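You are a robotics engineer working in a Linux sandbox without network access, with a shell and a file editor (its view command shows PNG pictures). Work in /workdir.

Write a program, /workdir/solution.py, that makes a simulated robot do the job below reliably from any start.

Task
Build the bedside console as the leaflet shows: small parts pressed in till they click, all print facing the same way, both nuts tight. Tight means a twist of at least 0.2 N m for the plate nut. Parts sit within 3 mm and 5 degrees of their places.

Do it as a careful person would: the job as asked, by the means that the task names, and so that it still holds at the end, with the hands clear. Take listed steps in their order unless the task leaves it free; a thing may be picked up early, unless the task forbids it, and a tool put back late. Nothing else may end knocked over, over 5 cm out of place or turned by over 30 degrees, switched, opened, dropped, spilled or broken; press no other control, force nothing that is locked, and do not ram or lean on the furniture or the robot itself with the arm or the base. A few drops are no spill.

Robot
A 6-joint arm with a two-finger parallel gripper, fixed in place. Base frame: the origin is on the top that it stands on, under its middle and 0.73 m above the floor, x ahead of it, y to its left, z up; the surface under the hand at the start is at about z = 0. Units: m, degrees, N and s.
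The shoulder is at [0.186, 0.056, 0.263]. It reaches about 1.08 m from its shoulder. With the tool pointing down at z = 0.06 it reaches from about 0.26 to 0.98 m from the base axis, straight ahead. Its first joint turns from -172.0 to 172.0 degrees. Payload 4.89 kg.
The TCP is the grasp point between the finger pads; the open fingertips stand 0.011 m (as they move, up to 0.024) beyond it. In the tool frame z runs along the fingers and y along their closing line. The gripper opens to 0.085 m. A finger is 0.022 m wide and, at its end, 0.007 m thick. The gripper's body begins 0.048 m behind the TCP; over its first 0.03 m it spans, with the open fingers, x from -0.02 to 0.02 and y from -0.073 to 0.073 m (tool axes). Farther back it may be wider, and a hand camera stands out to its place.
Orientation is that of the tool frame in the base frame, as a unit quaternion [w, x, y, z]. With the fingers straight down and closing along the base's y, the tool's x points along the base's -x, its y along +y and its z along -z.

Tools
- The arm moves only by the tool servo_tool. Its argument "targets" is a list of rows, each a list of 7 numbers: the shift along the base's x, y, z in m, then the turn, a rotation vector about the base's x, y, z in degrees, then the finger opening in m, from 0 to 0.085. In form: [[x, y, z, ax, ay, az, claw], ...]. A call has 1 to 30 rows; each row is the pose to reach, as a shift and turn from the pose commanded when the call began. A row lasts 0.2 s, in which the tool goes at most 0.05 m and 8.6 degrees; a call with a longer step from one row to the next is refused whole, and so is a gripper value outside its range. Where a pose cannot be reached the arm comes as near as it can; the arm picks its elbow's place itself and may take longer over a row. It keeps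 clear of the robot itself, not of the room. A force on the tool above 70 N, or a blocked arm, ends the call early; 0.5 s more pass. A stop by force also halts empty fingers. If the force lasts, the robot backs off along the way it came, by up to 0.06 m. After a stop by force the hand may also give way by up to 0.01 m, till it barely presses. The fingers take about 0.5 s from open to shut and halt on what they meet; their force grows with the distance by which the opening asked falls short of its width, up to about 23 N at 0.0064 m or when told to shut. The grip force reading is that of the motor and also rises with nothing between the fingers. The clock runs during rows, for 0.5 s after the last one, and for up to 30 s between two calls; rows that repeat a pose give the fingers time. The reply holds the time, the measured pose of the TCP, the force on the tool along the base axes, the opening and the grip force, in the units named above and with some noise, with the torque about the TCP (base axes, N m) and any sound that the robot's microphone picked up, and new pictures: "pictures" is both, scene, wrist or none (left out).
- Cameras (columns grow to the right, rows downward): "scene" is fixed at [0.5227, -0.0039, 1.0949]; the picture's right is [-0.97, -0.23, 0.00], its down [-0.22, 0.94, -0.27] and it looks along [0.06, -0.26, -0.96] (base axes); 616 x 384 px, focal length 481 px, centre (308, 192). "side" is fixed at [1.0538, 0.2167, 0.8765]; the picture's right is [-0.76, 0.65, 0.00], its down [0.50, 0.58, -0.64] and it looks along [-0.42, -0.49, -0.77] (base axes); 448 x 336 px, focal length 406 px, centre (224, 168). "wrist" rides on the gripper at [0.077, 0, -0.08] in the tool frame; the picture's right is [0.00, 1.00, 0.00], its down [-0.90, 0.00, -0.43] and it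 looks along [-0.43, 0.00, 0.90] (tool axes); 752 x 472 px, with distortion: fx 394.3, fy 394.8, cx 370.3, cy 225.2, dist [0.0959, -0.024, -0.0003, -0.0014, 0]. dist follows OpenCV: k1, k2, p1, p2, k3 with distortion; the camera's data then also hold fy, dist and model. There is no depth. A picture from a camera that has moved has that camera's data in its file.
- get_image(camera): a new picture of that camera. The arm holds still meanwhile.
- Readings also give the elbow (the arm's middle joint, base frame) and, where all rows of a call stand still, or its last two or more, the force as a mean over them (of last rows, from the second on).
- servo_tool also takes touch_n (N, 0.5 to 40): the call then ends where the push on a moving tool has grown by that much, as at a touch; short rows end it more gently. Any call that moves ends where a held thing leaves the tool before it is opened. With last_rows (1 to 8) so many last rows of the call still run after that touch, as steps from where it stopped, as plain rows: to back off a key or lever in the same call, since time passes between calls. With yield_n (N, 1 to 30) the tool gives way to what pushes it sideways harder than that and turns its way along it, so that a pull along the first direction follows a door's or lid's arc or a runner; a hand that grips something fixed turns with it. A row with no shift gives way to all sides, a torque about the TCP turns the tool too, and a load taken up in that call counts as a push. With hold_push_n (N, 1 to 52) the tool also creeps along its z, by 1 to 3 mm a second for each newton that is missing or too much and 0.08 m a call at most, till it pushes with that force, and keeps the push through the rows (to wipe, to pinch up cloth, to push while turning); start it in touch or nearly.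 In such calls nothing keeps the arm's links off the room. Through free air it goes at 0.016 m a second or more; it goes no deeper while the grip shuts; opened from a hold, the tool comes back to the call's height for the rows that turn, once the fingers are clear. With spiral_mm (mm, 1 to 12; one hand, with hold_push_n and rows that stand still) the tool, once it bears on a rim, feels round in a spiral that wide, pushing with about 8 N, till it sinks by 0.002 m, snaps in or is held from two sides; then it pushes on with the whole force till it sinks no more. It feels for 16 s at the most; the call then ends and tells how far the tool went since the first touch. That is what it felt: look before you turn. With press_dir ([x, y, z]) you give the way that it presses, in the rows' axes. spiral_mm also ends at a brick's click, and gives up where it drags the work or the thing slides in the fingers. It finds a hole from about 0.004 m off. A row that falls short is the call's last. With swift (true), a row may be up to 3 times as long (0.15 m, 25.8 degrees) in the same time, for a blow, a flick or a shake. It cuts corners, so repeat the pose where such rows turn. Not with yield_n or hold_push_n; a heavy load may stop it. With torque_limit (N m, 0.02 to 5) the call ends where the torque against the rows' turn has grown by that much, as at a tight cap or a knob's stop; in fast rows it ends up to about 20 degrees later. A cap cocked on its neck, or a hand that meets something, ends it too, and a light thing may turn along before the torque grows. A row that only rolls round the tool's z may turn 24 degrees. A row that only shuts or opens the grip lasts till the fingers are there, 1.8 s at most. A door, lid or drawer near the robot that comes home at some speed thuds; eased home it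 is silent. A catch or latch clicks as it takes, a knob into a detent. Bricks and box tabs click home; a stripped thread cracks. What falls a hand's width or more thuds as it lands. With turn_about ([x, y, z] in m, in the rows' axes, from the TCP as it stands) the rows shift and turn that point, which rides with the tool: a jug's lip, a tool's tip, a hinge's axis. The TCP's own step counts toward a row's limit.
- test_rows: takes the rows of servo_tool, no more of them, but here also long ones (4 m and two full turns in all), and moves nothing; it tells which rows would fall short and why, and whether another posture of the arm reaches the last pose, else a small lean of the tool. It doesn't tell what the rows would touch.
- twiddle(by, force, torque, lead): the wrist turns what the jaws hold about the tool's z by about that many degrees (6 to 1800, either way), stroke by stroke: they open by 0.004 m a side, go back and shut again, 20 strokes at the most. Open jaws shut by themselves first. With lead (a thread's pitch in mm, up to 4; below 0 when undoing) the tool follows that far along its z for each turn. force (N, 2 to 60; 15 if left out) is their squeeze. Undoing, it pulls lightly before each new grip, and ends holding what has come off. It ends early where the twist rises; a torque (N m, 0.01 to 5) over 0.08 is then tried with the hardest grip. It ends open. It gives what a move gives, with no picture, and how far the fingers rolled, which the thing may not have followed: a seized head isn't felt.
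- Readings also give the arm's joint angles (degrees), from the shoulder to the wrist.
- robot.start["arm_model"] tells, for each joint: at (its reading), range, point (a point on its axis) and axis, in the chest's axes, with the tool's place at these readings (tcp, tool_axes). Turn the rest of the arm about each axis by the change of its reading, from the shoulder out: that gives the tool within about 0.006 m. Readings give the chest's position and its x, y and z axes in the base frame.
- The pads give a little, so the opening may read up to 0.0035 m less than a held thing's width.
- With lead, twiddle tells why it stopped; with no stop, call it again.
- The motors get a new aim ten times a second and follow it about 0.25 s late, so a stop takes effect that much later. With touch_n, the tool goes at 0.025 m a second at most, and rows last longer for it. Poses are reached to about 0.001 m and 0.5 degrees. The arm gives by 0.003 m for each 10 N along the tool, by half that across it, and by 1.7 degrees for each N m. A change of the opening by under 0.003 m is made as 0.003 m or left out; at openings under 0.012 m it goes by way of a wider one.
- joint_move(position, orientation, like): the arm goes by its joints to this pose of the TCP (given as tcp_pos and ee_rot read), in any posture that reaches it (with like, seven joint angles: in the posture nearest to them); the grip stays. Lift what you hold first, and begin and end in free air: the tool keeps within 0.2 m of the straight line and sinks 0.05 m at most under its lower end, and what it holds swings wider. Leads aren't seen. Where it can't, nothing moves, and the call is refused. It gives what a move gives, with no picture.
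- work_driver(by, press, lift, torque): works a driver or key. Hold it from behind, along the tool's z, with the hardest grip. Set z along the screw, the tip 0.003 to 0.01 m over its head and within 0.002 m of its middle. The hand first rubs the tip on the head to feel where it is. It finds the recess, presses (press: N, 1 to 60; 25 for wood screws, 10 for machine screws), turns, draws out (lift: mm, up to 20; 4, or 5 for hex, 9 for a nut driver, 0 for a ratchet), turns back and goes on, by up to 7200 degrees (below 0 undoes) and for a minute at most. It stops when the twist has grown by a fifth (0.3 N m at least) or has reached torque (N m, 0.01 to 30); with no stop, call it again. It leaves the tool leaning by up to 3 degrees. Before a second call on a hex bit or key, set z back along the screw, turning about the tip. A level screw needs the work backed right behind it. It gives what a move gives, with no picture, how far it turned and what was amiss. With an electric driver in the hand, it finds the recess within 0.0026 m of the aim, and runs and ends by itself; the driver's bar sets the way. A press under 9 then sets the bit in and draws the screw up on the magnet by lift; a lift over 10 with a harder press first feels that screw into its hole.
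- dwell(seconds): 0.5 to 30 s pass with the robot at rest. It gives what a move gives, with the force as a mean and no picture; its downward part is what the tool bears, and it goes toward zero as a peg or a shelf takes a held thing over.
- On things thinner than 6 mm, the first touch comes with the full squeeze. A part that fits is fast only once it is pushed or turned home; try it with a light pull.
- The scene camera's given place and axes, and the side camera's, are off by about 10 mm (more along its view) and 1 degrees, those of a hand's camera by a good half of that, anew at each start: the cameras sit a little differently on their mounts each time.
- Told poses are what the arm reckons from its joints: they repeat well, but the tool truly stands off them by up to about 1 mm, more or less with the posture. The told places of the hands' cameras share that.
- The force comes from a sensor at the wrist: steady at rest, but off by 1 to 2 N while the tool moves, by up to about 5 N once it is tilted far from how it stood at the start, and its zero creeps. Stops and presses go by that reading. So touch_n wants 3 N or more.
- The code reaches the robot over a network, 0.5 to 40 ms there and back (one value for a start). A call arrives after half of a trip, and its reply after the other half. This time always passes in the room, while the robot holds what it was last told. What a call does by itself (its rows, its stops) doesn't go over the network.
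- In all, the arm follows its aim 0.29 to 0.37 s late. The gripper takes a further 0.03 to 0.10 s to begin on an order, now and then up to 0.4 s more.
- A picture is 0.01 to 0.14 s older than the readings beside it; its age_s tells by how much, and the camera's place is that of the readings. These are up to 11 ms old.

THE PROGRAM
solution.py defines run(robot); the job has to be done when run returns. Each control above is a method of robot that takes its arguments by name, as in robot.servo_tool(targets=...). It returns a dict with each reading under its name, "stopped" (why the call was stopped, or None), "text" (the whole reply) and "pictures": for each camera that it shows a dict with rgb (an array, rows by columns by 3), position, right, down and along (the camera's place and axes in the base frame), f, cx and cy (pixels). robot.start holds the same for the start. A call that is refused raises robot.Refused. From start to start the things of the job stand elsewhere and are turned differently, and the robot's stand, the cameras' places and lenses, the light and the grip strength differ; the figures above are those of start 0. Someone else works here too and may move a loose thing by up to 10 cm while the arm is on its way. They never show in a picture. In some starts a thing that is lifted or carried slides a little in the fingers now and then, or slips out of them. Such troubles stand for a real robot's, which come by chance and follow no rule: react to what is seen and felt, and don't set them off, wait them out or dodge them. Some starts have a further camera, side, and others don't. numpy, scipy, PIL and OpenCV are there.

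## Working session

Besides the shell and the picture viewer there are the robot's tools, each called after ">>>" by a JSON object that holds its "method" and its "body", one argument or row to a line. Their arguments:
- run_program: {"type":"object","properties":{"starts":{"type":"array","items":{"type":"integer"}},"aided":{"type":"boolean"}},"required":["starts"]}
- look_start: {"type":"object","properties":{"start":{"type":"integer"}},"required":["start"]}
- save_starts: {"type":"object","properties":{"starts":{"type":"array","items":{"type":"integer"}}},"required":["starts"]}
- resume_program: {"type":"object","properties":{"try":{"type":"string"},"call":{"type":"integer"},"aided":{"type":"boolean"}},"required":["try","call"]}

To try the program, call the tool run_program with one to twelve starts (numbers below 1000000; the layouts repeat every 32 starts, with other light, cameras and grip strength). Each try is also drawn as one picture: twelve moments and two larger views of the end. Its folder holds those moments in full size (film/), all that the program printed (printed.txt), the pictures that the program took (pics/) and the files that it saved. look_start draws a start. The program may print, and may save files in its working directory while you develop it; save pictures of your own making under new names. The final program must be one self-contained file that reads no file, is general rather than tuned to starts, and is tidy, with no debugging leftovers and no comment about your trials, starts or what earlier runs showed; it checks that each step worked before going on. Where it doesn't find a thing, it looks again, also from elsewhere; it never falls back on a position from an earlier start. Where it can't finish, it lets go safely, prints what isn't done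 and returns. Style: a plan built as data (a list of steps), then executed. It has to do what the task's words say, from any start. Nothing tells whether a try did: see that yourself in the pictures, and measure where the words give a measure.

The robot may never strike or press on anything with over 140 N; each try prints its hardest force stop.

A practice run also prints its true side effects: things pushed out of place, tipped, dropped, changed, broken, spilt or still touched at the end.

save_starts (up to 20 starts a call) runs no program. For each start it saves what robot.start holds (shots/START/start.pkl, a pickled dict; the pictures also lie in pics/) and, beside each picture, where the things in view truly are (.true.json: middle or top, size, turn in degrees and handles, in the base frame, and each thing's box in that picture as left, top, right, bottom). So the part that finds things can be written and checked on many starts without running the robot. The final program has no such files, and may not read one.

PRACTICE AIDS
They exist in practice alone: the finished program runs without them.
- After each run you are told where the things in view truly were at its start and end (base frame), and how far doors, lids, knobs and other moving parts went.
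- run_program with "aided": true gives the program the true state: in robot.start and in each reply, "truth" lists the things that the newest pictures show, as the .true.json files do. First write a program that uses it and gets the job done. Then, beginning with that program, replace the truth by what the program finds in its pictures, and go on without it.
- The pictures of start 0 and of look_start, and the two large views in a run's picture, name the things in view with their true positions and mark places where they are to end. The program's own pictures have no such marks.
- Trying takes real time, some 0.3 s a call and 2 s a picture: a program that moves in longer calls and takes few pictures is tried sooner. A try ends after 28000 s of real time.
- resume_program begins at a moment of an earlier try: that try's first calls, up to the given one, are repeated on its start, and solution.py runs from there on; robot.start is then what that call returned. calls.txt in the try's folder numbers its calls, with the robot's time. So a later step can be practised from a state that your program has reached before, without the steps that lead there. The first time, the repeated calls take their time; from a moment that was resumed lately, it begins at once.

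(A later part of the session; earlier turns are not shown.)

```bash
cd /workdir && cat src/a_head.py src/b_kit.py src/c_camera.py
```

```text
"""Builds the bedside console: small parts, surround, face plate, dimmer cap and nuts.

The hand camera is calibrated on the chassis, the loose parts are found by fitting edge
models to its pictures, and the steps of PLAN are then carried out and checked one by one.
Poses are 4x4 matrices in metres; the kit's drawings are in millimetres.
"""
import functools
import itertools
from dataclasses import dataclass, field

import cv2
import numpy as np

MM = 1e-3


class Trouble(Exception):
    """A step did not work out; the text says why."""


# ---------------------------------------------------------------- poses

def frame(x=0.0, y=0.0, z=0.0, yaw=0.0):
    """A shift, and a turn about the vertical in degrees."""
    c, s = np.cos(np.radians(yaw)), np.sin(np.radians(yaw))
    return np.array([[c, -s, 0, x], [s, c, 0, y], [0, 0, 1, z], [0, 0, 0, 1.0]])


def twist(six):
    """The pose of a shift and a rotation vector in radians."""
    pose = np.eye(4)
    pose[:3, :3] = cv2.Rodrigues(np.array(six[3:], float))[0]
    pose[:3, 3] = six[:3]
    return pose


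def pitched(degrees):
    return twist([0, 0, 0, 0, np.radians(degrees), 0])


def inverse(pose):
    result = np.eye(4)
    result[:3, :3] = pose[:3, :3].T
    result[:3, 3] = -pose[:3, :3].T @ pose[:3, 3]
    return result


def apply(pose, points):
    return np.asarray(points) @ pose[:3, :3].T + pose[:3, 3]


def raised(pose, height):
    return frame(z=height) @ pose


def turn_between(a, b):
    """The rotation vector in degrees, about the base axes, that takes pose a to pose b."""
    return np.degrees(cv2.Rodrigues(b[:3, :3] @ a[:3, :3].T)[0].ravel())


def distance(a, b):
    return np.linalg.norm(a[:3, 3] - b[:3, 3])


def yaw_of(pose):
    return np.degrees(np.arctan2(pose[1, 0], pose[0, 0]))


def tilt_of(pose):
    """How far the pose's z axis is from the vertical, up or down, in degrees."""
    return np.degrees(np.arccos(min(1.0, abs(pose[2, 2]))))


def wrap(degrees):
    return (degrees + 180) % 360 - 180


def unit(vectors):
    return vectors / (np.linalg.norm(vectors, axis=-1, keepdims=True) + 1e-12)


def box(x0, x1, y0, y1, z0, z1):
    """A box given in millimetres, as its pose and half sizes."""
    low, high = np.array([x0, y0, z0]) * MM, np.array([x1, y1, z1]) * MM
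    return frame(*(low + high) / 2), (high - low) / 2


def placed(pose, boxes):
    return [(pose @ own, half) for own, half in boxes]


def in_boxes(boxes, points):
    """The points in each box's own axes, and the boxes' half sizes."""
    poses = np.array([pose for pose, _ in boxes])
    halves = np.array([half for _, half in boxes])
    return (points[None] - poses[:, None, :3, 3]) @ poses[:, :3, :3], halves[:, None]


def clearance(balls, boxes):
    """The least gap between balls (rows of x, y, z, radius) and boxes."""
    if not boxes:
        return np.inf
    local, half = in_boxes(boxes, balls[:, :3])
    out = np.abs(local) - half
    gaps = np.linalg.norm(np.maximum(out, 0), axis=2) + np.minimum(out.max(2), 0)
    return (gaps - balls[:, 3]).min()


def hidden(points, eye, boxes):
    """Which points have a box between them and the eye."""
    if not boxes or not len(points):
        return np.zeros(len(points), bool)
    start, half = in_boxes(boxes, points + 2.5 * MM * unit(eye - points))
    ray = in_boxes(boxes, eye[None])[0] - start + 1e-12
    first, second = (-half - start) / ray, (half - start) / ray
    enter, leave = np.minimum(first, second).max(2), np.maximum(first, second).min(2)
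    return ((enter < leave) & (leave > 0) & (enter < 1)).any(0)


# ---------------------------------------------------------------- the kit

# An edge model has a row for each sample: its place, the edge's direction, the normals of the
# two faces that meet there, the way to its brighter side if known, and whether it shows only
# as an outline.
PLACE, ALONG, FACE_A, FACE_B, BRIGHT, OUTLINE = (
    slice(0, 3), slice(3, 6), slice(6, 9), slice(9, 12), slice(12, 15), 15)
UP = np.array([0.0, 0.0, 1.0])


def edge(start, end, face_a, face_b, step, bright=(0, 0, 0), outline=False):
    length = np.linalg.norm(end - start)
    count = max(1, int(length / step))
    return [np.r_[(start + (end - start) * (k + 1) / (count + 1)) * MM, (end - start) / length,
                  face_a, face_b, bright, outline] for k in range(count)]


def oblong(width, depth, z, x=0.0, y=0.0):
    return np.array([[x + u * width / 2, y + v * depth / 2, z]
                     for u, v in ((-1, -1), (1, -1), (1, 1), (-1, 1))])


def circle(diameter, z, x=0.0, y=0.0):
    angles = np.radians(np.arange(0, 360, 15))
    return np.c_[x + diameter / 2 * np.cos(angles), y + diameter / 2 * np.sin(angles),
                 np.full(len(angles), z)]


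def loft(rings, step=3.0):
    """The edges of a solid through these rings, from the lowest up."""
    count = len(rings[0])
    sides = [unit(np.cross(np.roll(low, -1, 0) - low, high - low))
             for low, high in zip(rings, rings[1:])]
    faces = [np.tile(-UP, (count, 1))] + sides + [np.tile(UP, (count, 1))]
    rows = []
    for level, ring in enumerate(rings):
        for k in range(count):
            rows += edge(ring[k - 1], ring[k], faces[level][k - 1], faces[level + 1][k - 1], step)
            if level < len(sides) and rings[level + 1][k, 2] - ring[k, 2] > step:
                rows += edge(ring[k], rings[level + 1][k], sides[level][k - 1], sides[level][k],
                             step, outline=count > 4)
    return rows


def rim(ring, step, facing=0, bright=0):
    """A level ring of edges. It shows where its outer (facing 1) or inner (-1) wall does, or
    from anywhere above (0), and is brighter outside (bright 1) or inside (-1)."""
    rows = []
    for start, end in zip(np.roll(ring, 1, 0), ring):
        out = unit(np.cross(end - start, UP))
        face = unit(facing * out - 0.08 * UP) if facing else UP
        rows += edge(start, end, face, face, step, bright * out)
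    return rows


def walls(width, depth, thickness, z0, z1, x=0.0, y=0.0):
    """Four boxes round an opening."""
    x0, x1, y0, y1 = x - width / 2, x + width / 2, y - depth / 2, y + depth / 2
    return [box(x0 - thickness, x1 + thickness, y0 - thickness, y0, z0, z1),
            box(x0 - thickness, x1 + thickness, y1, y1 + thickness, z0, z1),
            box(x0 - thickness, x0, y0, y1, z0, z1), box(x1, x1 + thickness, y0, y1, z0, z1)]


@dataclass(eq=False)
class Kind:
    """A kind of part. Its own axes: x as its print reads, z up from the middle of its foot."""
    name: str
    size: tuple             # width, depth and height in mm
    top: float              # height of its top face in mm
    colour: tuple           # that of its top face, where the room's is (1, 1, 1)
    edges: list
    grip: float             # height of the fingertips in mm
    symmetry: int = 360     # turns by this many degrees change nothing; 0 for a round part
    label: tuple = None     # x, y, width and depth of some print, and the axis across its strokes
    boxes: list = None

    def __post_init__(self):
        self.edges = np.array(self.edges)
        width, depth, height = self.size
        self.large = width > 100
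        if self.boxes is None:
            self.boxes = [box(-width / 2, width / 2, -depth / 2, depth / 2, 0, height)]


def module(width, depth, top):
    """The bevelled housing of the parts that show through the face plate."""
    return loft([oblong(width, depth, 0), oblong(width, depth, top - 2),
                 oblong(width - 1.7, depth - 1.7, top)])


def switch(name, colour):
    rocker = oblong(17.3, 25.6, 33, 0, 3) + np.outer([0, 0, 4.5, 4.5], UP)
    return Kind(name, (22, 36, 38), 33, colour, module(22, 36, 32.3) + rim(rocker, 3), 14,
                label=(0, -13.5, 13, 3.5, 0))


DECK, RIM_TOP, STUD_TOP, STUD_X = 16.0, 24.3, 57.0, 126.5
SOCKETS = {  # x, y, width and depth on the chassis, and the colour of the socket's floor
    "clock module": (-83, 35, 60, 32, (60, 62, 70)),
    "charging module": (-32, 35, 22, 32, (170, 175, 175)),
    "block battery": (12, 35, 46, 26, (165, 150, 35)),
    "left relay": (56, 35, 19, 28, (165, 100, 45)),
    "right relay": (85, 35, 19, 28, (165, 100, 45)),
    "white switch": (-101, -33, 22, 36, (170, 175, 185)),
    "blue switch": (-65, -33, 22, 36, (35, 70, 160)),
    "red switch": (-29, -33, 22, 36, (150, 35, 40)),
    "green switch": (7, -33, 22, 36, (35, 125, 70)),
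    "dimmer module": (54, -33, 36, 36, (170, 175, 175)),
    "fuse": (100, -33, 19, 9, (90, 45, 130)),
}
WINDOWS = [SOCKETS[name][:4] for name in SOCKETS if name.endswith(("module", "switch"))]

CHASSIS_EDGES = np.array(
    rim(oblong(298.3, 135, DECK), 12, -1, 1)
    + [row for x, y, w, d, _ in SOCKETS.values()
       for row in rim(oblong(w + 6.6, d + 6.6, DECK, x, y), 6, 1, 1)
       + rim(oblong(w + 3.7, d + 3.7, RIM_TOP, x, y), 6, -1, 1)
       + rim(oblong(w + 1.3, d + 1.3, DECK, x, y), 6, -1, -1)])
SOCKET_WALLS = [wall for x, y, w, d, _ in SOCKETS.values()
                for wall in walls(w + 1.3, d + 1.3, 2.6, DECK, RIM_TOP, x, y)]
CHASSIS_BOXES = [box(-150, 150, -68, 68, 0, DECK), box(-119, 116, -55, 55, DECK, RIM_TOP)] + [
    box(x - 4, x + 4, -4, 4, DECK, STUD_TOP) for x in (-STUD_X, STUD_X)]

FUSE = Kind("fuse", (19, 9, 23), 22, (0.88, 0.56, 1.2),
            loft([oblong(18.6, 8.6, 0), oblong(18.4, 8.6, 21.8)]), 12, 180)
BATTERY = Kind("block battery", (46, 26, 18), 17, (1.28, 1.09, 0.35),
               loft([oblong(45.2, 25, 0), oblong(44.6, 24.4, 16.8)]), 11, label=(-7.5, 0, 6, 12, 1))
RELAY = Kind("relay", (19, 28, 24), 23, (1.2, 0.7, 0.28),
             loft([oblong(19, 28, 0), oblong(18.4, 27.2, 23.2)]), 12, 180)
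CLOCK = Kind("clock module", (60, 32, 36), 35, (0.65, 0.73, 0.72),
             module(60, 32, 35.1) + rim(oblong(50.8, 19.5, 35.4, 0, 2.5), 3, 0, -1), 14,
             label=(0, -12, 34, 3, 0))
CHARGER = Kind("charging module", (22, 32, 36), 35, (1.05, 1.07, 1.2),
               module(22, 32, 35.2) + rim(oblong(13, 5.5, 35.3, 0, 9), 2.5, 0, 1)
               + rim(oblong(13, 5.5, 35.3), 2.5, 0, 1), 14, label=(0, 9, 8, 9, 1))
DIMMER = Kind("dimmer module", (36, 36, 44), 32, (1.3, 1.35, 1.6), module(36, 36, 32.3), 14, 90,
              boxes=[box(-18, 18, -18, 18, 0, 32.3), box(-3, 3, -3, 3, 32.3, 44)])
WHITE = switch("white switch", (1.25, 1.28, 1.45))
BLUE = switch("blue switch", (0.42, 0.7, 1.42))
RED = switch("red switch", (1.16, 0.46, 0.52))
GREEN = switch("green switch", (0.46, 0.91, 0.62))
CAP = Kind("dimmer cap", (30, 30, 17), 16, (1.15, 1.02, 0.6),
           loft([circle(29.7, 0), circle(30, 14.7)]) + rim(circle(20.3, 17.1), 3, 0, -1), 6, 0)
NUT = Kind("plate nut", (27, 27, 20), 15, (0.85, 0.73, 0.37),
           loft([circle(26.8, 0), circle(26.8, 14.2)]) + rim(circle(21.2, 15), 3), 9, 0)
SURROUND = Kind("teak surround", (300, 136, 26), 25, (0.77, 0.5, 0.25),
                loft([oblong(300.3, 136.2, 0), oblong(300.3, 136.2, 25.3)], 10)
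                + rim(oblong(281.4, 117, 25.3), 10) + rim(oblong(281.4, 117, 0), 10, -1),
                14, 180, boxes=walls(281, 117, 9.5, 0, 26))
PLATE = Kind("face plate", (300, 136, 24), 3, (0.95, 0.9, 0.5),
             rim(oblong(300, 136, 3), 10)
             + [row for x, y, w, d in WINDOWS for z, facing in ((3, 1), (0, -1))
                for row in rim(oblong(w + 2.4, d + 2.4, z, x, y), 5, facing)],
             8, boxes=[box(-150, 150, -68, 68, 0, 3), box(-44, 44, -2, 6, 3, 24)])

# ---------------------------------------------------------------- pictures

def finger_length(opening):
    """How far the fingertips stand beyond the TCP."""
    return np.interp(opening, [0, 0.012, 0.025, 0.04, 0.055, 0.07, 0.085],
                     [0.0244, 0.0246, 0.0243, 0.0228, 0.0203, 0.0166, 0.011])


def finger_hulls(opening):
    """Corners, in the tool frame, of convex pieces that enclose the two fingers."""
    gap, tip = opening / 2, finger_length(opening)
    pieces = [[(0.011, gap, tip), (0.011, gap + 0.007, tip), (0.011, gap, tip - 0.038)],
              [(0.008, gap + 0.011, tip - 0.002), (0.008, gap + 0.015, tip - 0.03),
               (0.011, gap + 0.007, tip - 0.038)],
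              [(0.02, gap + 0.002, tip - 0.034), (0.02, gap + 0.02, tip - 0.03),
               (0.014, gap + 0.038, tip - 0.033), (0.014, 0.08, -0.06), (0.02, gap / 2, -0.05)]]
    return [np.array([(u * x, v * y, z) for x, y, z in piece for u in (-1, 1)])
            for piece in pieces for v in (-1, 1)]


class Shot:
    """A picture without its distortion, with its camera and the pixels that show the room."""

    def __init__(self, picture, mount=np.eye(4), tool=None, opening=None):
        self.lens = np.array([[picture["f"], 0, picture["cx"]],
                              [0, picture.get("fy", picture["f"]), picture["cy"]], [0, 0, 1]])
        rgb = np.asarray(picture["rgb"], np.uint8)
        self.size = rgb.shape[1::-1]
        maps = cv2.initUndistortRectifyMap(self.lens, np.array(picture.get("dist", [0.0] * 5)),
                                           None, self.lens, self.size, cv2.CV_32FC1)
        self.rgb = cv2.remap(rgb, *maps, cv2.INTER_CUBIC, borderMode=cv2.BORDER_REPLICATE)
        self.inside = cv2.remap(np.ones(rgb.shape[:2], np.uint8), *maps, cv2.INTER_NEAREST)
        u, _, v = np.linalg.svd(np.array([picture[k] for k in ("right", "down", "along")]).T)
        self.told = np.eye(4)
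        self.told[:3, :3], self.told[:3, 3] = u @ v, picture["position"]
        self.tool, self.opening = tool, opening
        self.remount(mount)

    def remount(self, mount):
        """Sets how the camera truly stands off its told pose."""
        self.pose = self.told @ mount
        self.eye = self.pose[:3, 3]
        free = self.inside.copy()
        if self.tool is not None:
            for hull in finger_hulls(self.opening):
                corners = self.project(apply(self.tool, hull)).round().astype(np.int32)
                cv2.fillConvexPoly(free, cv2.convexHull(corners), 0)
        self.free = cv2.erode(free, np.ones((7, 7), np.uint8), borderValue=0)

    def pixels(self, points):
        """Where points given in the camera's axes fall."""
        flat = points[..., :2] / np.maximum(points[..., 2:], 0.01)
        return flat * self.lens[[0, 1], [0, 1]] + self.lens[:2, 2]

    def project(self, points):
        return self.pixels(apply(inverse(self.pose), points))

    def shows(self, pixels):
        u, v = (np.clip(pixels[..., k].round(), 0, self.size[k] - 1).astype(int) for k in (0, 1))
        return self.free[v, u] > 0

    def plan(self, pose, half, pitch):
        """The picture laid on the plane z = 0 of a pose, within these half sizes, with rows
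        along its y and columns along its x, and the cells that it covers."""
        size = tuple(2 * int(round(h / pitch)) + 1 for h in half)
        cells = np.array([[pitch, 0, -pitch * (size[0] // 2)], [0, pitch, -pitch * (size[1] // 2)],
                          [0, 0, 0], [0, 0, 1]])
        to_pixels = self.lens @ (inverse(self.pose) @ pose)[:3] @ cells
        blur = 0.4 * pitch * self.lens[0, 0] / abs(self.eye[2] - pose[2, 3])
        rgb = cv2.GaussianBlur(self.rgb, (0, 0), blur) if blur > 0.5 else self.rgb
        image = cv2.warpPerspective(rgb, to_pixels, size, flags=cv2.INTER_LINEAR
                                    | cv2.WARP_INVERSE_MAP, borderMode=cv2.BORDER_REPLICATE)
        covered = cv2.warpPerspective(self.free, to_pixels, size, flags=cv2.WARP_INVERSE_MAP) > 0
        ahead = (to_pixels[2, 0] * np.arange(size[0]) + to_pixels[2, 2]
                 + to_pixels[2, 1] * np.arange(size[1])[:, None]) > 0
        return image, covered & ahead

    def match(self, edges, to_camera, reach, cover):
        """Seeks each visible edge sample within `reach` pixels, across its direction."""
        eye = inverse(to_camera)[:3, 3]
        sight = eye - edges[:, PLACE]
        a, b = ((edges[:, face] * sight).sum(1) > 0 for face in (FACE_A, FACE_B))
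        edges = edges[np.where(edges[:, OUTLINE] > 0, a ^ b, a | b)]
        edges = edges[self.shows(self.pixels(apply(to_camera, edges[:, PLACE])))]
        edges = edges[~hidden(edges[:, PLACE], eye, cover)]
        if not len(edges):
            return Matches(self, np.zeros((0, 3)), np.zeros((0, 2)), np.zeros((0, 2)), np.zeros(0))
        at, ahead, bright = (self.pixels(apply(to_camera, edges[:, PLACE] + MM * shift))
                             for shift in (0, edges[:, ALONG], edges[:, BRIGHT]))
        along = unit(ahead - at)
        across = along[:, ::-1] * [-1, 1]
        steps = np.arange(-reach - 1, reach + 1.01, 0.5)
        line = at[:, None] + steps[:, None] * across[:, None]
        profile = sum(np.sqrt(cv2.remap(self.rgb, (line + k * along[:, None]).astype(np.float32),
                                        None, cv2.INTER_CUBIC).astype(np.float32))
                      for k in (-2, -1, 0, 1, 2)) / 5
        change = profile[:, 2:] - profile[:, :-2]
        slope = np.linalg.norm(change, axis=2)
        slope *= change.sum(2) * ((bright - at) * across).sum(1)[:, None] >= 0
        left, middle, right = slope[:, :-2], slope[:, 1:-1], slope[:, 2:]
        steps = steps[2:-2]
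        merit = ((middle >= left) & (middle > right)) * middle / (middle + 1.0) * np.exp(
            -(steps / reach) ** 2)
        best = np.arange(len(edges)), merit.argmax(1)
        left, middle, right = left[best], middle[best], right[best]
        offset = steps[best[1]] + 0.25 * (left - right) / np.minimum(left - 2 * middle + right, -1e-6)
        strength = (merit[best] > 0) * middle ** 2 / (middle ** 2 + 0.3 ** 2)
        return Matches(self, edges[:, PLACE], at + np.clip(offset, -reach, reach)[:, None] * across,
                       across, strength)


@dataclass
class Matches:
    """Model points and the edges found for them in one shot."""
    shot: Shot
    points: np.ndarray
    found: np.ndarray
    across: np.ndarray
    strength: np.ndarray

    def misses(self, to_camera):
        return ((self.shot.pixels(apply(to_camera, self.points)) - self.found) * self.across).sum(1)


def adjust(matches, to_cameras, values, spread, tolerance):
    """Robust least squares: the values, each expected within its spread of zero, for which
    the model-to-camera poses to_cameras(values) best explain the matches."""
    def misses(trial):
        return np.concatenate([m.misses(pose) for m, pose in zip(matches, to_cameras(trial))])

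    strength = np.concatenate([m.strength for m in matches])
    free = np.flatnonzero(spread)
    scale = np.eye(len(values))[free] * np.asarray(spread)[free, None]
    now = misses(values)
    slopes = np.array([(misses(values + 0.01 * row) - now) / 0.01 for row in scale]).T
    prior, step = values[free] / np.asarray(spread)[free], np.zeros(len(free))
    for _ in range(6):
        weight = strength / (1 + ((now + slopes @ step) / tolerance) ** 2)
        step = -np.linalg.solve((slopes.T * weight) @ slopes + np.eye(len(free)),
                                (slopes.T * weight) @ now + prior)
    return values + step @ scale


def support(matches, to_cameras, tolerance=1.0):
    """The share of the visible samples that lie on an edge, and how many are visible."""
    good = np.concatenate([m.strength * np.exp(-0.5 * (m.misses(pose) / tolerance) ** 2)
                           for m, pose in zip(matches, to_cameras)])
    return good.sum() / (len(good) + 3), len(good)


ON_TABLE = np.array([0.01, 0.01, 0.0005, 0, 0, 0.2])


def fit(edges, guess, shots, own=(), others=(), spread=ON_TABLE, reaches=(6, 4, 3, 2, 2)):
    """The pose near a guess at which an edge model fits the shots, and its support.
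    `own` boxes move with the model and `others` stand in the room; both may hide edges."""
    def to_cameras(values):
        pose = guess @ twist(values)
        return [inverse(shot.pose) @ pose for shot in shots]

    values = np.zeros(6)
    cover = list(own) + placed(inverse(guess), others)
    for reach in reaches:
        matches = [shot.match(edges, pose, reach, cover)
                   for shot, pose in zip(shots, to_cameras(values))]
        values = adjust(matches, to_cameras, values, spread, max(0.5, reach / 3))
    return guess @ twist(values), support(matches, to_cameras(values))[0]


# ---------------------------------------------------------------- finding the chassis

def tints(rgb):
    """Colour features that change little with the light."""
    log = np.log(rgb.astype(np.float32) + 12)
    return np.dstack([log[..., 0] - log[..., 1], log[..., 2] - log[..., 1], 0.4 * log.mean(2)])


def chassis_pattern(pitch):
    image = np.full((161, 321, 3), (150, 155, 160), np.uint8)
    image[12:149, 10:311] = (80, 90, 108)
    for x, y, width, depth, colour in SOCKETS.values():
        for border, shade in ((3, 35), (-1, colour)):
            u, v = width // 2 + border, depth // 2 + border
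            image[80 + y - v:81 + y + v, 160 + x - u:161 + x + u] = shade
    step = int(round(pitch / MM))
    return tints(cv2.GaussianBlur(image, (0, 0), step / 2)[::step, ::step])


def spot_chassis(shot, near, radius, turns, pitch):
    """Where, round a pose, a shot looks most like the empty chassis: likeness and pose."""
    pattern = chassis_pattern(pitch)
    best = (-1.0, near)
    for turn in turns:
        axes = near @ frame(yaw=turn)
        image, covered = shot.plan(raised(axes, 0.018), (radius + 0.16, radius + 0.08), pitch)
        image[~covered] = np.median(shot.rgb, axis=(0, 1))
        likeness = cv2.matchTemplate(tints(image), pattern, cv2.TM_CCOEFF_NORMED)
        _, peak, _, (u, v) = cv2.minMaxLoc(likeness)
        if peak > best[0]:
            rows, columns = likeness.shape
            best = (peak, axes @ frame((u - columns // 2) * pitch, (v - rows // 2) * pitch))
    return best


def calibrate(shots, sightings):
    """The chassis's pose and the hand camera's mount from several shots of the chassis and
    its rough pose in each, and the support that these have."""
    guess = sightings[0]

    def to_cameras(values):
        chassis, mount = guess @ twist(values[:6]), twist(values[6:])
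        return [inverse(shot.told @ mount) @ chassis for shot in shots]

    spread = np.array([0.03, 0.03, 0.001, 0, 0, 0.1] + [0.007] * 3 + [0.012] * 3)
    corners = np.repeat(oblong(120, 50, DECK + 3) * MM, 2, axis=0)
    matches = [Matches(shot, corners, shot.project(apply(pose, corners)), np.tile(np.eye(2), (4, 1)),
                       np.ones(8)) for shot, pose in zip(shots, sightings)]
    values = np.zeros(12)
    for tolerance in (30, 5):
        values = adjust(matches, to_cameras, values, spread, tolerance)
    for reach in (7, 5, 4, 3, 2, 2, 2):
        matches = [shot.match(CHASSIS_EDGES, pose, reach, SOCKET_WALLS)
                   for shot, pose in zip(shots, to_cameras(values))]
        values = adjust(matches, to_cameras, values, spread, max(0.5, reach / 4))
    return guess @ twist(values[:6]), twist(values[6:]), support(matches, to_cameras(values))[0]
```

```bash
cd /workdir && cat src/d_arm.py src/e_find.py
```

```text
# ---------------------------------------------------------------- the arm's shape and reach

FIRST_JOINT = np.array([0.06, 0.0, 0.263])
UPPER_ARM, FOREARM = 0.425, 0.392
STAND_BOXES = [box(-110, 160, -215, 135, 55, 105), box(-30, 150, -90, 90, 105, 330),
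               box(-110, -30, -210, -130, 0, 1000)]


def tool_pose(point, yaw, lean=0.0):
    """The tool at a point, pointing down with its camera facing `yaw`, then tipped that way."""
    return frame(*point, yaw) @ pitched(180 - lean)


def heading(tool):
    return np.degrees(np.arctan2(-tool[0, 1], tool[1, 1]))


def bearing(pose):
    """Direction in degrees and distance of a pose from the first joint."""
    x, y = pose[:2, 3] - FIRST_JOINT[:2]
    return np.degrees(np.arctan2(y, x)), np.hypot(x, y)


def posture(tool):
    """The first and the last joint's angles and balls round the links; None if out of reach."""
    wrist = tool[:3, 3] - 0.242 * tool[:3, 2]
    x, y, _ = wrist - FIRST_JOINT
    if np.hypot(x, y) < 0.15:
        return None
    swing = np.arctan2(y, x) - np.arcsin(0.134 / np.hypot(x, y))
    ahead = np.array([np.cos(swing), np.sin(swing), 0])
    left = np.array([-ahead[1], ahead[0], 0])
    pivot = unit(np.cross(left, tool[:3, 2]))
    roll = np.degrees(np.arctan2(-pivot @ tool[:3, 1], pivot @ tool[:3, 0]))
    knuckle = wrist + 0.1 * pivot
    out, up = (knuckle - FIRST_JOINT) @ ahead, knuckle[2] - FIRST_JOINT[2]
    span = np.hypot(out, up)
    if not 0.135 < span < 0.808 or out < 0 or abs(roll) > 172 or abs(swing) > np.radians(165):
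        return None
    rise = np.arctan2(up, out) + np.arccos(
        (span ** 2 + UPPER_ARM ** 2 - FOREARM ** 2) / (2 * UPPER_ARM * span))
    elbow = FIRST_JOINT + UPPER_ARM * (np.cos(rise) * ahead + np.sin(rise) * UP)
    links = [(elbow + 0.138 * left, elbow - 0.01 * left, 0.065, 3),
             (elbow + 0.007 * left, knuckle - 0.127 * left, 0.048, 12),
             (knuckle - 0.145 * left, knuckle, 0.05, 5), (knuckle + 0.015 * pivot, wrist, 0.05, 4),
             (wrist - 0.015 * tool[:3, 2], wrist + 0.1 * tool[:3, 2], 0.048, 4)]
    balls = np.vstack([np.c_[np.linspace(a, b, count), np.full(count, radius)]
                       for a, b, radius, count in links])
    return np.degrees(swing), roll, balls


@functools.lru_cache(maxsize=None)
def hand_balls(opening):
    """Balls round the fingers, their linkage, the gripper's body and the camera."""
    gap, tip = opening / 2, finger_length(opening)
    side = [(x, gap + 0.0035, tip - 0.003 - z, 0.0035)
            for x in (-0.008, -0.003, 0.003, 0.008) for z in np.arange(0, 0.034, 0.0055)]
    side += [(x, gap + 0.007 + z / 7, tip - z, 0.004)
             for x in (-0.004, 0.004) for z in np.arange(0.007, 0.034, 0.006)]
    side += [(x, gap + y, tip - 0.046, 0.012) for x in (-0.008, 0.008) for y in (0.012, 0.026)]
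    side += [(0, y, -0.062, 0.018) for y in (0.01, 0.035, 0.056)]
    body = [(0, 0, z, 0.042) for z in (-0.09, -0.115, -0.14)]
    body += [(0.083, 0, -0.092, 0.024), (0.055, 0, -0.11, 0.022), (-0.045, 0, -0.09, 0.026)]
    return np.array(side + [(x, -y, z, r) for x, y, z, r in side] + body)


def balls_in(boxes):
    """Balls that fill boxes."""
    rows = []
    for pose, half in boxes:
        radius = max(half.min(), 0.005)
        axes = [np.linspace(-max(h - radius, 0), max(h - radius, 0), int(h / max(radius, 0.01)) + 1)
                for h in half]
        rows += [(*apply(pose, point), radius) for point in itertools.product(*axes)]
    return np.array(rows)


def room_for(tool, carried, obstacles):
    """The least gap to the obstacles of the balls that the tool carries and, less a further
    allowance, of the arm; negative in a collision or out of reach."""
    arm = posture(tool)
    if arm is None:
        return -1.0
    balls = np.vstack([np.c_[apply(tool, carried[:, :3]), carried[:, 3]], arm[2] + [0, 0, 0, 0.008]])
    return min(clearance(balls, obstacles), (balls[:, 2] - balls[:, 3]).min() + 0.002)


def between(start, goal, share):
    pose = twist([0, 0, 0, *np.radians(turn_between(start, goal)) * share]) @ start
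    pose[:3, 3] = start[:3, 3] + share * (goal[:3, 3] - start[:3, 3])
    return pose


def line(start, goal, pace=0.04, turn_pace=7.0):
    """Poses along the straight way to a goal, at most one pace apart."""
    turn = np.linalg.norm(turn_between(start, goal))
    count = int(max(distance(start, goal) / pace, turn / turn_pace)) + 1
    return [between(start, goal, (k + 1) / count) for k in range(count)]


def polar(tool):
    """A tool pose as bearing, distance, height, heading and lean."""
    yaw = heading(tool)
    forward = tool[:2, 2] @ [np.cos(np.radians(yaw)), np.sin(np.radians(yaw))]
    return np.array([*bearing(tool), tool[2, 3], yaw, np.degrees(np.arctan2(forward, -tool[2, 2]))])


def from_polar(direction, radius, height, yaw, lean):
    x, y, _ = FIRST_JOINT + apply(frame(yaw=direction), [radius, 0, 0])
    return tool_pose((x, y, height), yaw, lean)


def sweep(start, goal, speed):
    """Poses on an arc round the first joint, the hand turning the way that its joint allows."""
    (swing_a, roll_a, _), (swing_b, roll_b, _) = posture(start), posture(goal)
    first = polar(start)
    change = polar(goal) - first
    turn = swing_b - swing_a - (roll_b - roll_a)
    change[3] = turn + wrap(change[3] - turn)
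    length = np.linalg.norm([np.radians(change[0]) * (first[1] + max(change[1], 0)), *change[1:3]])
    count = int(max(length / 0.042, np.hypot(*change[3:]) / 7.0) / speed) + 1
    return [from_polar(*first + share * change) for share in np.linspace(0, 1, count + 1)[1:-1]] + [goal]


def lifted(tool, height):
    """The tool brought up to a height, drawn in or pushed out as far as its reach demands."""
    direction, radius, z, yaw, lean = polar(tool)
    for shift in sorted(np.arange(-0.2, 0.1, 0.01), key=abs):
        pose = from_polar(direction, radius + shift, max(z, height), yaw, lean)
        if posture(pose):
            return pose
    return None


def route(start, goal, carried, obstacles, speed=1.0):
    """A free way between two poses over the lowest height that has one, or None."""
    least = min(0.012, room_for(start, carried, obstacles), room_for(goal, carried, obstacles))
    for height in (0.0, 0.13, 0.2, 0.28, 0.36, 0.44):
        first, last = lifted(start, height), lifted(goal, height)
        if first is None or last is None or not posture(goal):
            continue
        across = sweep(first, last, speed)
        if min(room_for(pose, carried, obstacles) for pose in across) < 0.02:
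            continue
        up, down = line(start, first, 0.04 * speed), line(last, goal, 0.03 * speed)
        if all(room_for(pose, carried, obstacles) >= least - 0.002 for pose in up[:-1] + down[:-1]):
            poses = [start] + up + across + down
            return [b for a, b in zip(poses, poses[1:]) if np.abs(a - b).max() > 1e-6] or [goal]
    return None


# ---------------------------------------------------------------- moving the arm

class Arm:
    """Sends poses to the robot and keeps its last readings."""

    def __init__(self, robot):
        self.robot, self.sounds = robot, ""
        self.read(robot.start)
        self.aim, self.opening = self.pose, min(self.width, 0.085)

    def read(self, reply):
        self.reply = reply
        w, *axis = unit(np.array(reply["ee_rot"], float))
        turn = unit(np.array(axis)) * 2 * np.arctan2(np.linalg.norm(axis), w)
        self.pose = twist([*reply["tcp_pos"], *turn])
        self.width = reply["grip_width"]
        self.force = np.array(reply.get("mean force", reply["contact_force"]))
        self.sounds += "".join(row for row in reply["text"].splitlines() if row.startswith("heard"))
        return reply

    def rows(self, poses):
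        rows, last = [], np.zeros(3)
        for pose in poses:
            turn = turn_between(self.aim, pose)
            last = min(turn, turn - 360 * unit(turn), key=lambda way: np.linalg.norm(way - last))
            rows.append([*map(float, pose[:3, 3] - self.aim[:3, 3]), *map(float, last),
                         float(self.opening)])
        return rows

    def can_reach(self, poses):
        spaced = poses[::-1][::len(poses) // 20 + 1][::-1]
        return not self.robot.test_rows(targets=self.rows(spaced)).get("would fall short")

    def send(self, poses, **options):
        """One call through these poses; tells why it stopped early, if it did."""
        reply = self.read(self.robot.servo_tool(targets=self.rows(poses), **options))
        self.aim = self.pose if reply["stopped"] else poses[-1]
        return reply["stopped"]

    def follow(self, poses):
        """Goes through free air."""
        for first in range(0, len(poses), 22):
            stopped = self.send(poses[first:first + 22])
            if stopped:
                raise Trouble(stopped)
        self.settle(poses[-1], 2 * MM, 1.0)
        if distance(self.pose, poses[-1]) > 5 * MM:
            raise Trouble("the arm fell short of its goal")

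    def settle(self, goal, within=0.5 * MM, degrees=0.4):
        """Corrects the pose in free air till the readings agree with the goal."""
        for _ in range(5):
            off, turn = distance(self.pose, goal), np.linalg.norm(turn_between(self.pose, goal))
            if off < within and turn < degrees:
                return
            far = distance(self.pose, self.aim) > 1.3 * MM
            self.aim = self.pose if far else between(self.aim, self.pose, 0.5)
            stopped = self.send(line(self.aim, goal, 0.02, 4)[:20] + [goal])
            if stopped:
                raise Trouble(stopped)

    def go(self, goal, pace=0.03):
        self.follow(line(self.aim, goal, pace))

    def feel(self, goal, force):
        """Goes gently toward a goal; tells whether something was in the way."""
        return bool(self.send(line(self.aim, goal, 0.004), touch_n=force))

    def set_fingers(self, opening):
        self.opening = min(opening, 0.085)
        self.send([self.aim])

    def push(self, force, rows=1, **options):
        """Pushes along the tool till it sinks no more, and takes the load off again."""
        self.send([self.aim] * rows, hold_push_n=force, **options)
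        report, reached = self.reply["text"], self.pose
        self.aim = reached @ frame(z=0.32 * MM * max(0.0, -self.force @ reached[:3, 2]))
        self.send(line(self.aim, reached, 0.005))
        return report

    def picture(self):
        self.send([self.aim], pictures="wrist")
        return self.reply["pictures"]["wrist"]


# ---------------------------------------------------------------- finding the leaflet

LEAFLET_SLOPE = twist([0, 0, 0, np.radians(64), 0, 0])


def spot_leaflet(shots, chassis):
    """Likeness and pose of the middle of the foot of the leaflet behind the chassis."""
    pattern = np.full((100, 380, 3), (190, 180, 160), np.uint8)
    pattern[13:84, 210:362] = (150, 115, 45)
    for x, y, width, depth in WINDOWS:
        cv2.fillConvexPoly(pattern, (oblong(width, depth, 0, x, y)[:, :2] / 2
                                     + (286, 48)).astype(np.int32), (130, 130, 130))
    cv2.fillConvexPoly(pattern, np.array([(63, 50), (82, 93), (191, 64), (178, 12)]), (125, 95, 40))
    pattern = tints(cv2.GaussianBlur(pattern, (0, 0), 2)[::4, ::4])
    best = (-1.0, None)
    for behind in np.arange(0.12, 0.36, 0.005):
        plane = chassis @ frame(y=behind) @ LEAFLET_SLOPE @ frame(y=0.048)
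        views = [shot.plan(plane, (0.5, 0.048), 0.004) for shot in shots
                 if apply(inverse(plane), shot.eye)[2] > 0.1]
        if not views:
            continue
        count = sum(covered.astype(np.float32) for _, covered in views)[..., None]
        total = sum(tints(image) * covered[..., None] for image, covered in views)
        mean = (total + 0.1 * total.sum((0, 1)) / max(count.sum(), 1)) / (count + 0.1)
        likeness = cv2.matchTemplate(mean.astype(np.float32), pattern, cv2.TM_CCOEFF_NORMED)[0]
        if likeness.max() > best[0]:
            best = likeness.max(), chassis @ frame(likeness.argmax() * 0.004 - 0.33, behind)
    return best


# ---------------------------------------------------------------- finding the parts

def colour_likeness(tint, expected):
    """Near 1 where tints are those of a colour, whether lit or in the shade."""
    off = tint - expected
    warm, green = (off[..., 0] - off[..., 1]) / 0.75, (off[..., 0] + off[..., 1]) / 0.4
    return np.exp(-0.5 * (warm ** 2 + green ** 2 + (off[..., 2] / 0.3) ** 2))


class TopView:
    """Many shots laid on one level plane: mean tints, and edges as doubled-angle vectors."""

    def __init__(self, shots, plane, half, pitch, cover):
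        self.plane, self.pitch = plane, pitch
        total = weights = 0
        for shot in shots:
            image, covered = shot.plan(plane, half, pitch)
            rows, columns = covered.shape
            v, u = np.mgrid[0:rows:8, 0:columns:8]
            points = self.place(u.ravel(), v.ravel(), covered.shape)
            weight = (~hidden(points, shot.eye, cover)) / (
                0.05 + np.linalg.norm(points - shot.eye, axis=1)) ** 4
            weight = cv2.resize(weight.reshape(u.shape).astype(np.float32), (columns, rows))
            weight *= cv2.erode(covered.astype(np.uint8), np.ones((3, 3), np.uint8))
            root = np.sqrt(image.astype(np.float32))
            gx, gy = (cv2.Sobel(root, -1, k, 1 - k, scale=0.25) for k in (1, 0))
            cos, sin = (gx * gx - gy * gy).sum(2), 2 * (gx * gy).sum(2)
            norm = np.hypot(cos, sin) + 0.5 ** 2
            total = total + np.dstack([tints(image), cos / norm, sin / norm]) * weight[..., None]
            weights = weights + weight
        mean = total / (weights[..., None] + 1e-3)
        self.tint, self.edge = mean[..., :3], (mean[..., 3].copy(), mean[..., 4].copy())

    def place(self, u, v, shape):
        return apply(self.plane, np.c_[u - shape[1] // 2, v - shape[0] // 2, 0 * u] * self.pitch)

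    def candidates(self, outline, face, tint, turns, is_free):
        """The likeliest poses of an outline (edge samples) round a face (points) of some tint."""
        colour = colour_likeness(self.tint, tint).astype(np.float32)
        reach = int(np.linalg.norm(outline[:, :2], axis=1).max() / self.pitch) + 3

        def summed(image, points, values):
            kernel = np.zeros((2 * reach + 1, 2 * reach + 1), np.float32)
            u, v = (points[:, :2] / self.pitch + reach).round().astype(int).T
            np.add.at(kernel, (v, u), values / len(points))
            return cv2.filter2D(image, -1, cv2.GaussianBlur(kernel, (0, 0), 0.6),
                                borderType=cv2.BORDER_CONSTANT)

        best, best_turn = np.zeros_like(colour), np.zeros_like(colour)
        for turn in turns:
            points = apply(frame(yaw=turn), outline[:, PLACE])
            angles = 2 * (np.arctan2(outline[:, 4], outline[:, 3]) + np.radians(turn))
            score = -(summed(self.edge[0], points, np.cos(angles))
                      + summed(self.edge[1], points, np.sin(angles)))
            score *= summed(colour, apply(frame(yaw=turn), face), 1.0)
            best_turn[score > best] = turn
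            best = np.maximum(best, score)
        poses = []
        while len(poses) < 5 and best.max() > 0.08:
            v, u = np.unravel_index(best.argmax(), best.shape)
            x, y, z = self.place(u, v, best.shape)[0]
            pose = frame(x, y, z, yaw_of(self.plane) + best_turn[v, u])
            if is_free(pose):
                poses.append(pose)
            cv2.circle(best, (int(u), int(v)), 6, 0, -1)
        return poses


def top_points(kind):
    """Points on a part's top face."""
    if kind is SURROUND:
        return np.array(rim(oblong(290.5, 126.5, kind.top), 8))[:, PLACE]
    if kind is PLATE:
        return np.array(rim(oblong(280, 120, kind.top), 8))[:, PLACE]
    u, v = np.mgrid[-0.25:0.26:0.1, -0.25:0.26:0.1]
    return np.c_[u.ravel() * kind.size[0], v.ravel() * kind.size[1], np.full(u.size, kind.top)] * MM


def best_views(shots, points, cover, count=4):
    """The shots that show these points best."""
    def merit(shot):
        seen = shot.shows(shot.project(points)) & ~hidden(points, shot.eye, cover)
        return seen.mean() ** 2 / np.linalg.norm(points.mean(0) - shot.eye)

    merits = [merit(shot) for shot in shots]
    return [shots[k] for k in np.argsort(merits)[::-1][:count] if merits[k] > 0.3 * max(merits)]


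def print_contrast(kind, pose, shots):
    """How much more print there is at a part's label than where it would be after a half turn,
    as the logarithm of the ratio."""
    x, y, width, depth, axis = kind.label
    energy = np.full(2, 1e-3)
    for shot in shots:
        views = [shot.plan(pose @ frame(yaw=turn) @ frame(x * MM, y * MM, kind.top * MM),
                           (width * MM / 2, depth * MM / 2), 0.5 * MM) for turn in (0, 180)]
        if all(covered.all() for _, covered in views):
            energy += [np.mean(np.diff(np.log(image.mean(2) + 12), axis=1 - axis) ** 2) * 100
                       for image, _ in views]
    return np.log(energy[0] / energy[1])


def examine(kind, guess, shots, white, cover):
    """Fits a part near a guess: how well it fits in shape and colour, and its pose."""
    face = top_points(kind)
    views = best_views(shots, apply(guess, face), cover)
    if not views:
        return 0.0, guess
    pose, shape = fit(kind.edges, guess, views, kind.boxes if kind.large else (), cover)
    seen = []
    for shot in views:
        pixels = shot.project(apply(pose, face))
        u, v = pixels[shot.shows(pixels)].round().astype(int).T
        seen += list(shot.rgb[v, u])
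    if not seen:
        return 0.0, guess
    tint = np.median(tints(np.array([seen]))[0], axis=0)
    merit = shape * np.sqrt(colour_likeness(tint, tints(np.array([[white * kind.colour]]))[0, 0]))
    if kind.label:
        merit *= 1 + 0.3 * min(0, np.tanh(print_contrast(kind, pose, views) - 0.5))
    return merit, pose


def overlaps(kind, pose, boxes):
    """Whether a part would stand on or in any of the boxes."""
    points = apply(pose, top_points(kind)) * [1, 1, 0] + 1.5 * MM * UP
    return clearance(np.c_[points, np.full(len(points), 2 * MM)], boxes) < 0


def sightings(kinds, shots, middle, half, white, cover, taken):
    """Where parts of these kinds may stand in an area: merit, kind and pose, the best first."""
    found, views = [], {}
    for kind in kinds:
        pitch = 3 * MM if kind.large else 1.5 * MM
        level = min((3, 16, 23, 34), key=lambda z: abs(z - kind.top)) * MM
        if (level, pitch) not in views:
            views[level, pitch] = TopView(shots, raised(middle, level), half, pitch, cover)
        outline = kind.edges[(np.abs(kind.edges[:, 2] - kind.top * MM) < 1.5 * MM)
                             & (np.abs(kind.edges[:, 5]) < 0.5)]
        step = np.degrees(4 * pitch / (np.hypot(*kind.size[:2]) * MM))
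        turns = np.arange(0, kind.symmetry if kind is PLATE else min(kind.symmetry, 180) or 1, step)
        tint = tints(np.array([[white * kind.colour]]))[0, 0]
        for pose in views[level, pitch].candidates(outline, top_points(kind), tint, turns,
                                                   lambda pose: not overlaps(kind, pose, taken)):
            for turn in (0, 180) if kind.symmetry == 360 else (0,):
                merit, fitted = examine(kind, raised(pose, -level) @ frame(yaw=turn), shots, white,
                                        cover + taken)
                found.append((merit, kind, fitted))
    return sorted(found, key=lambda sighting: -sighting[0])
```

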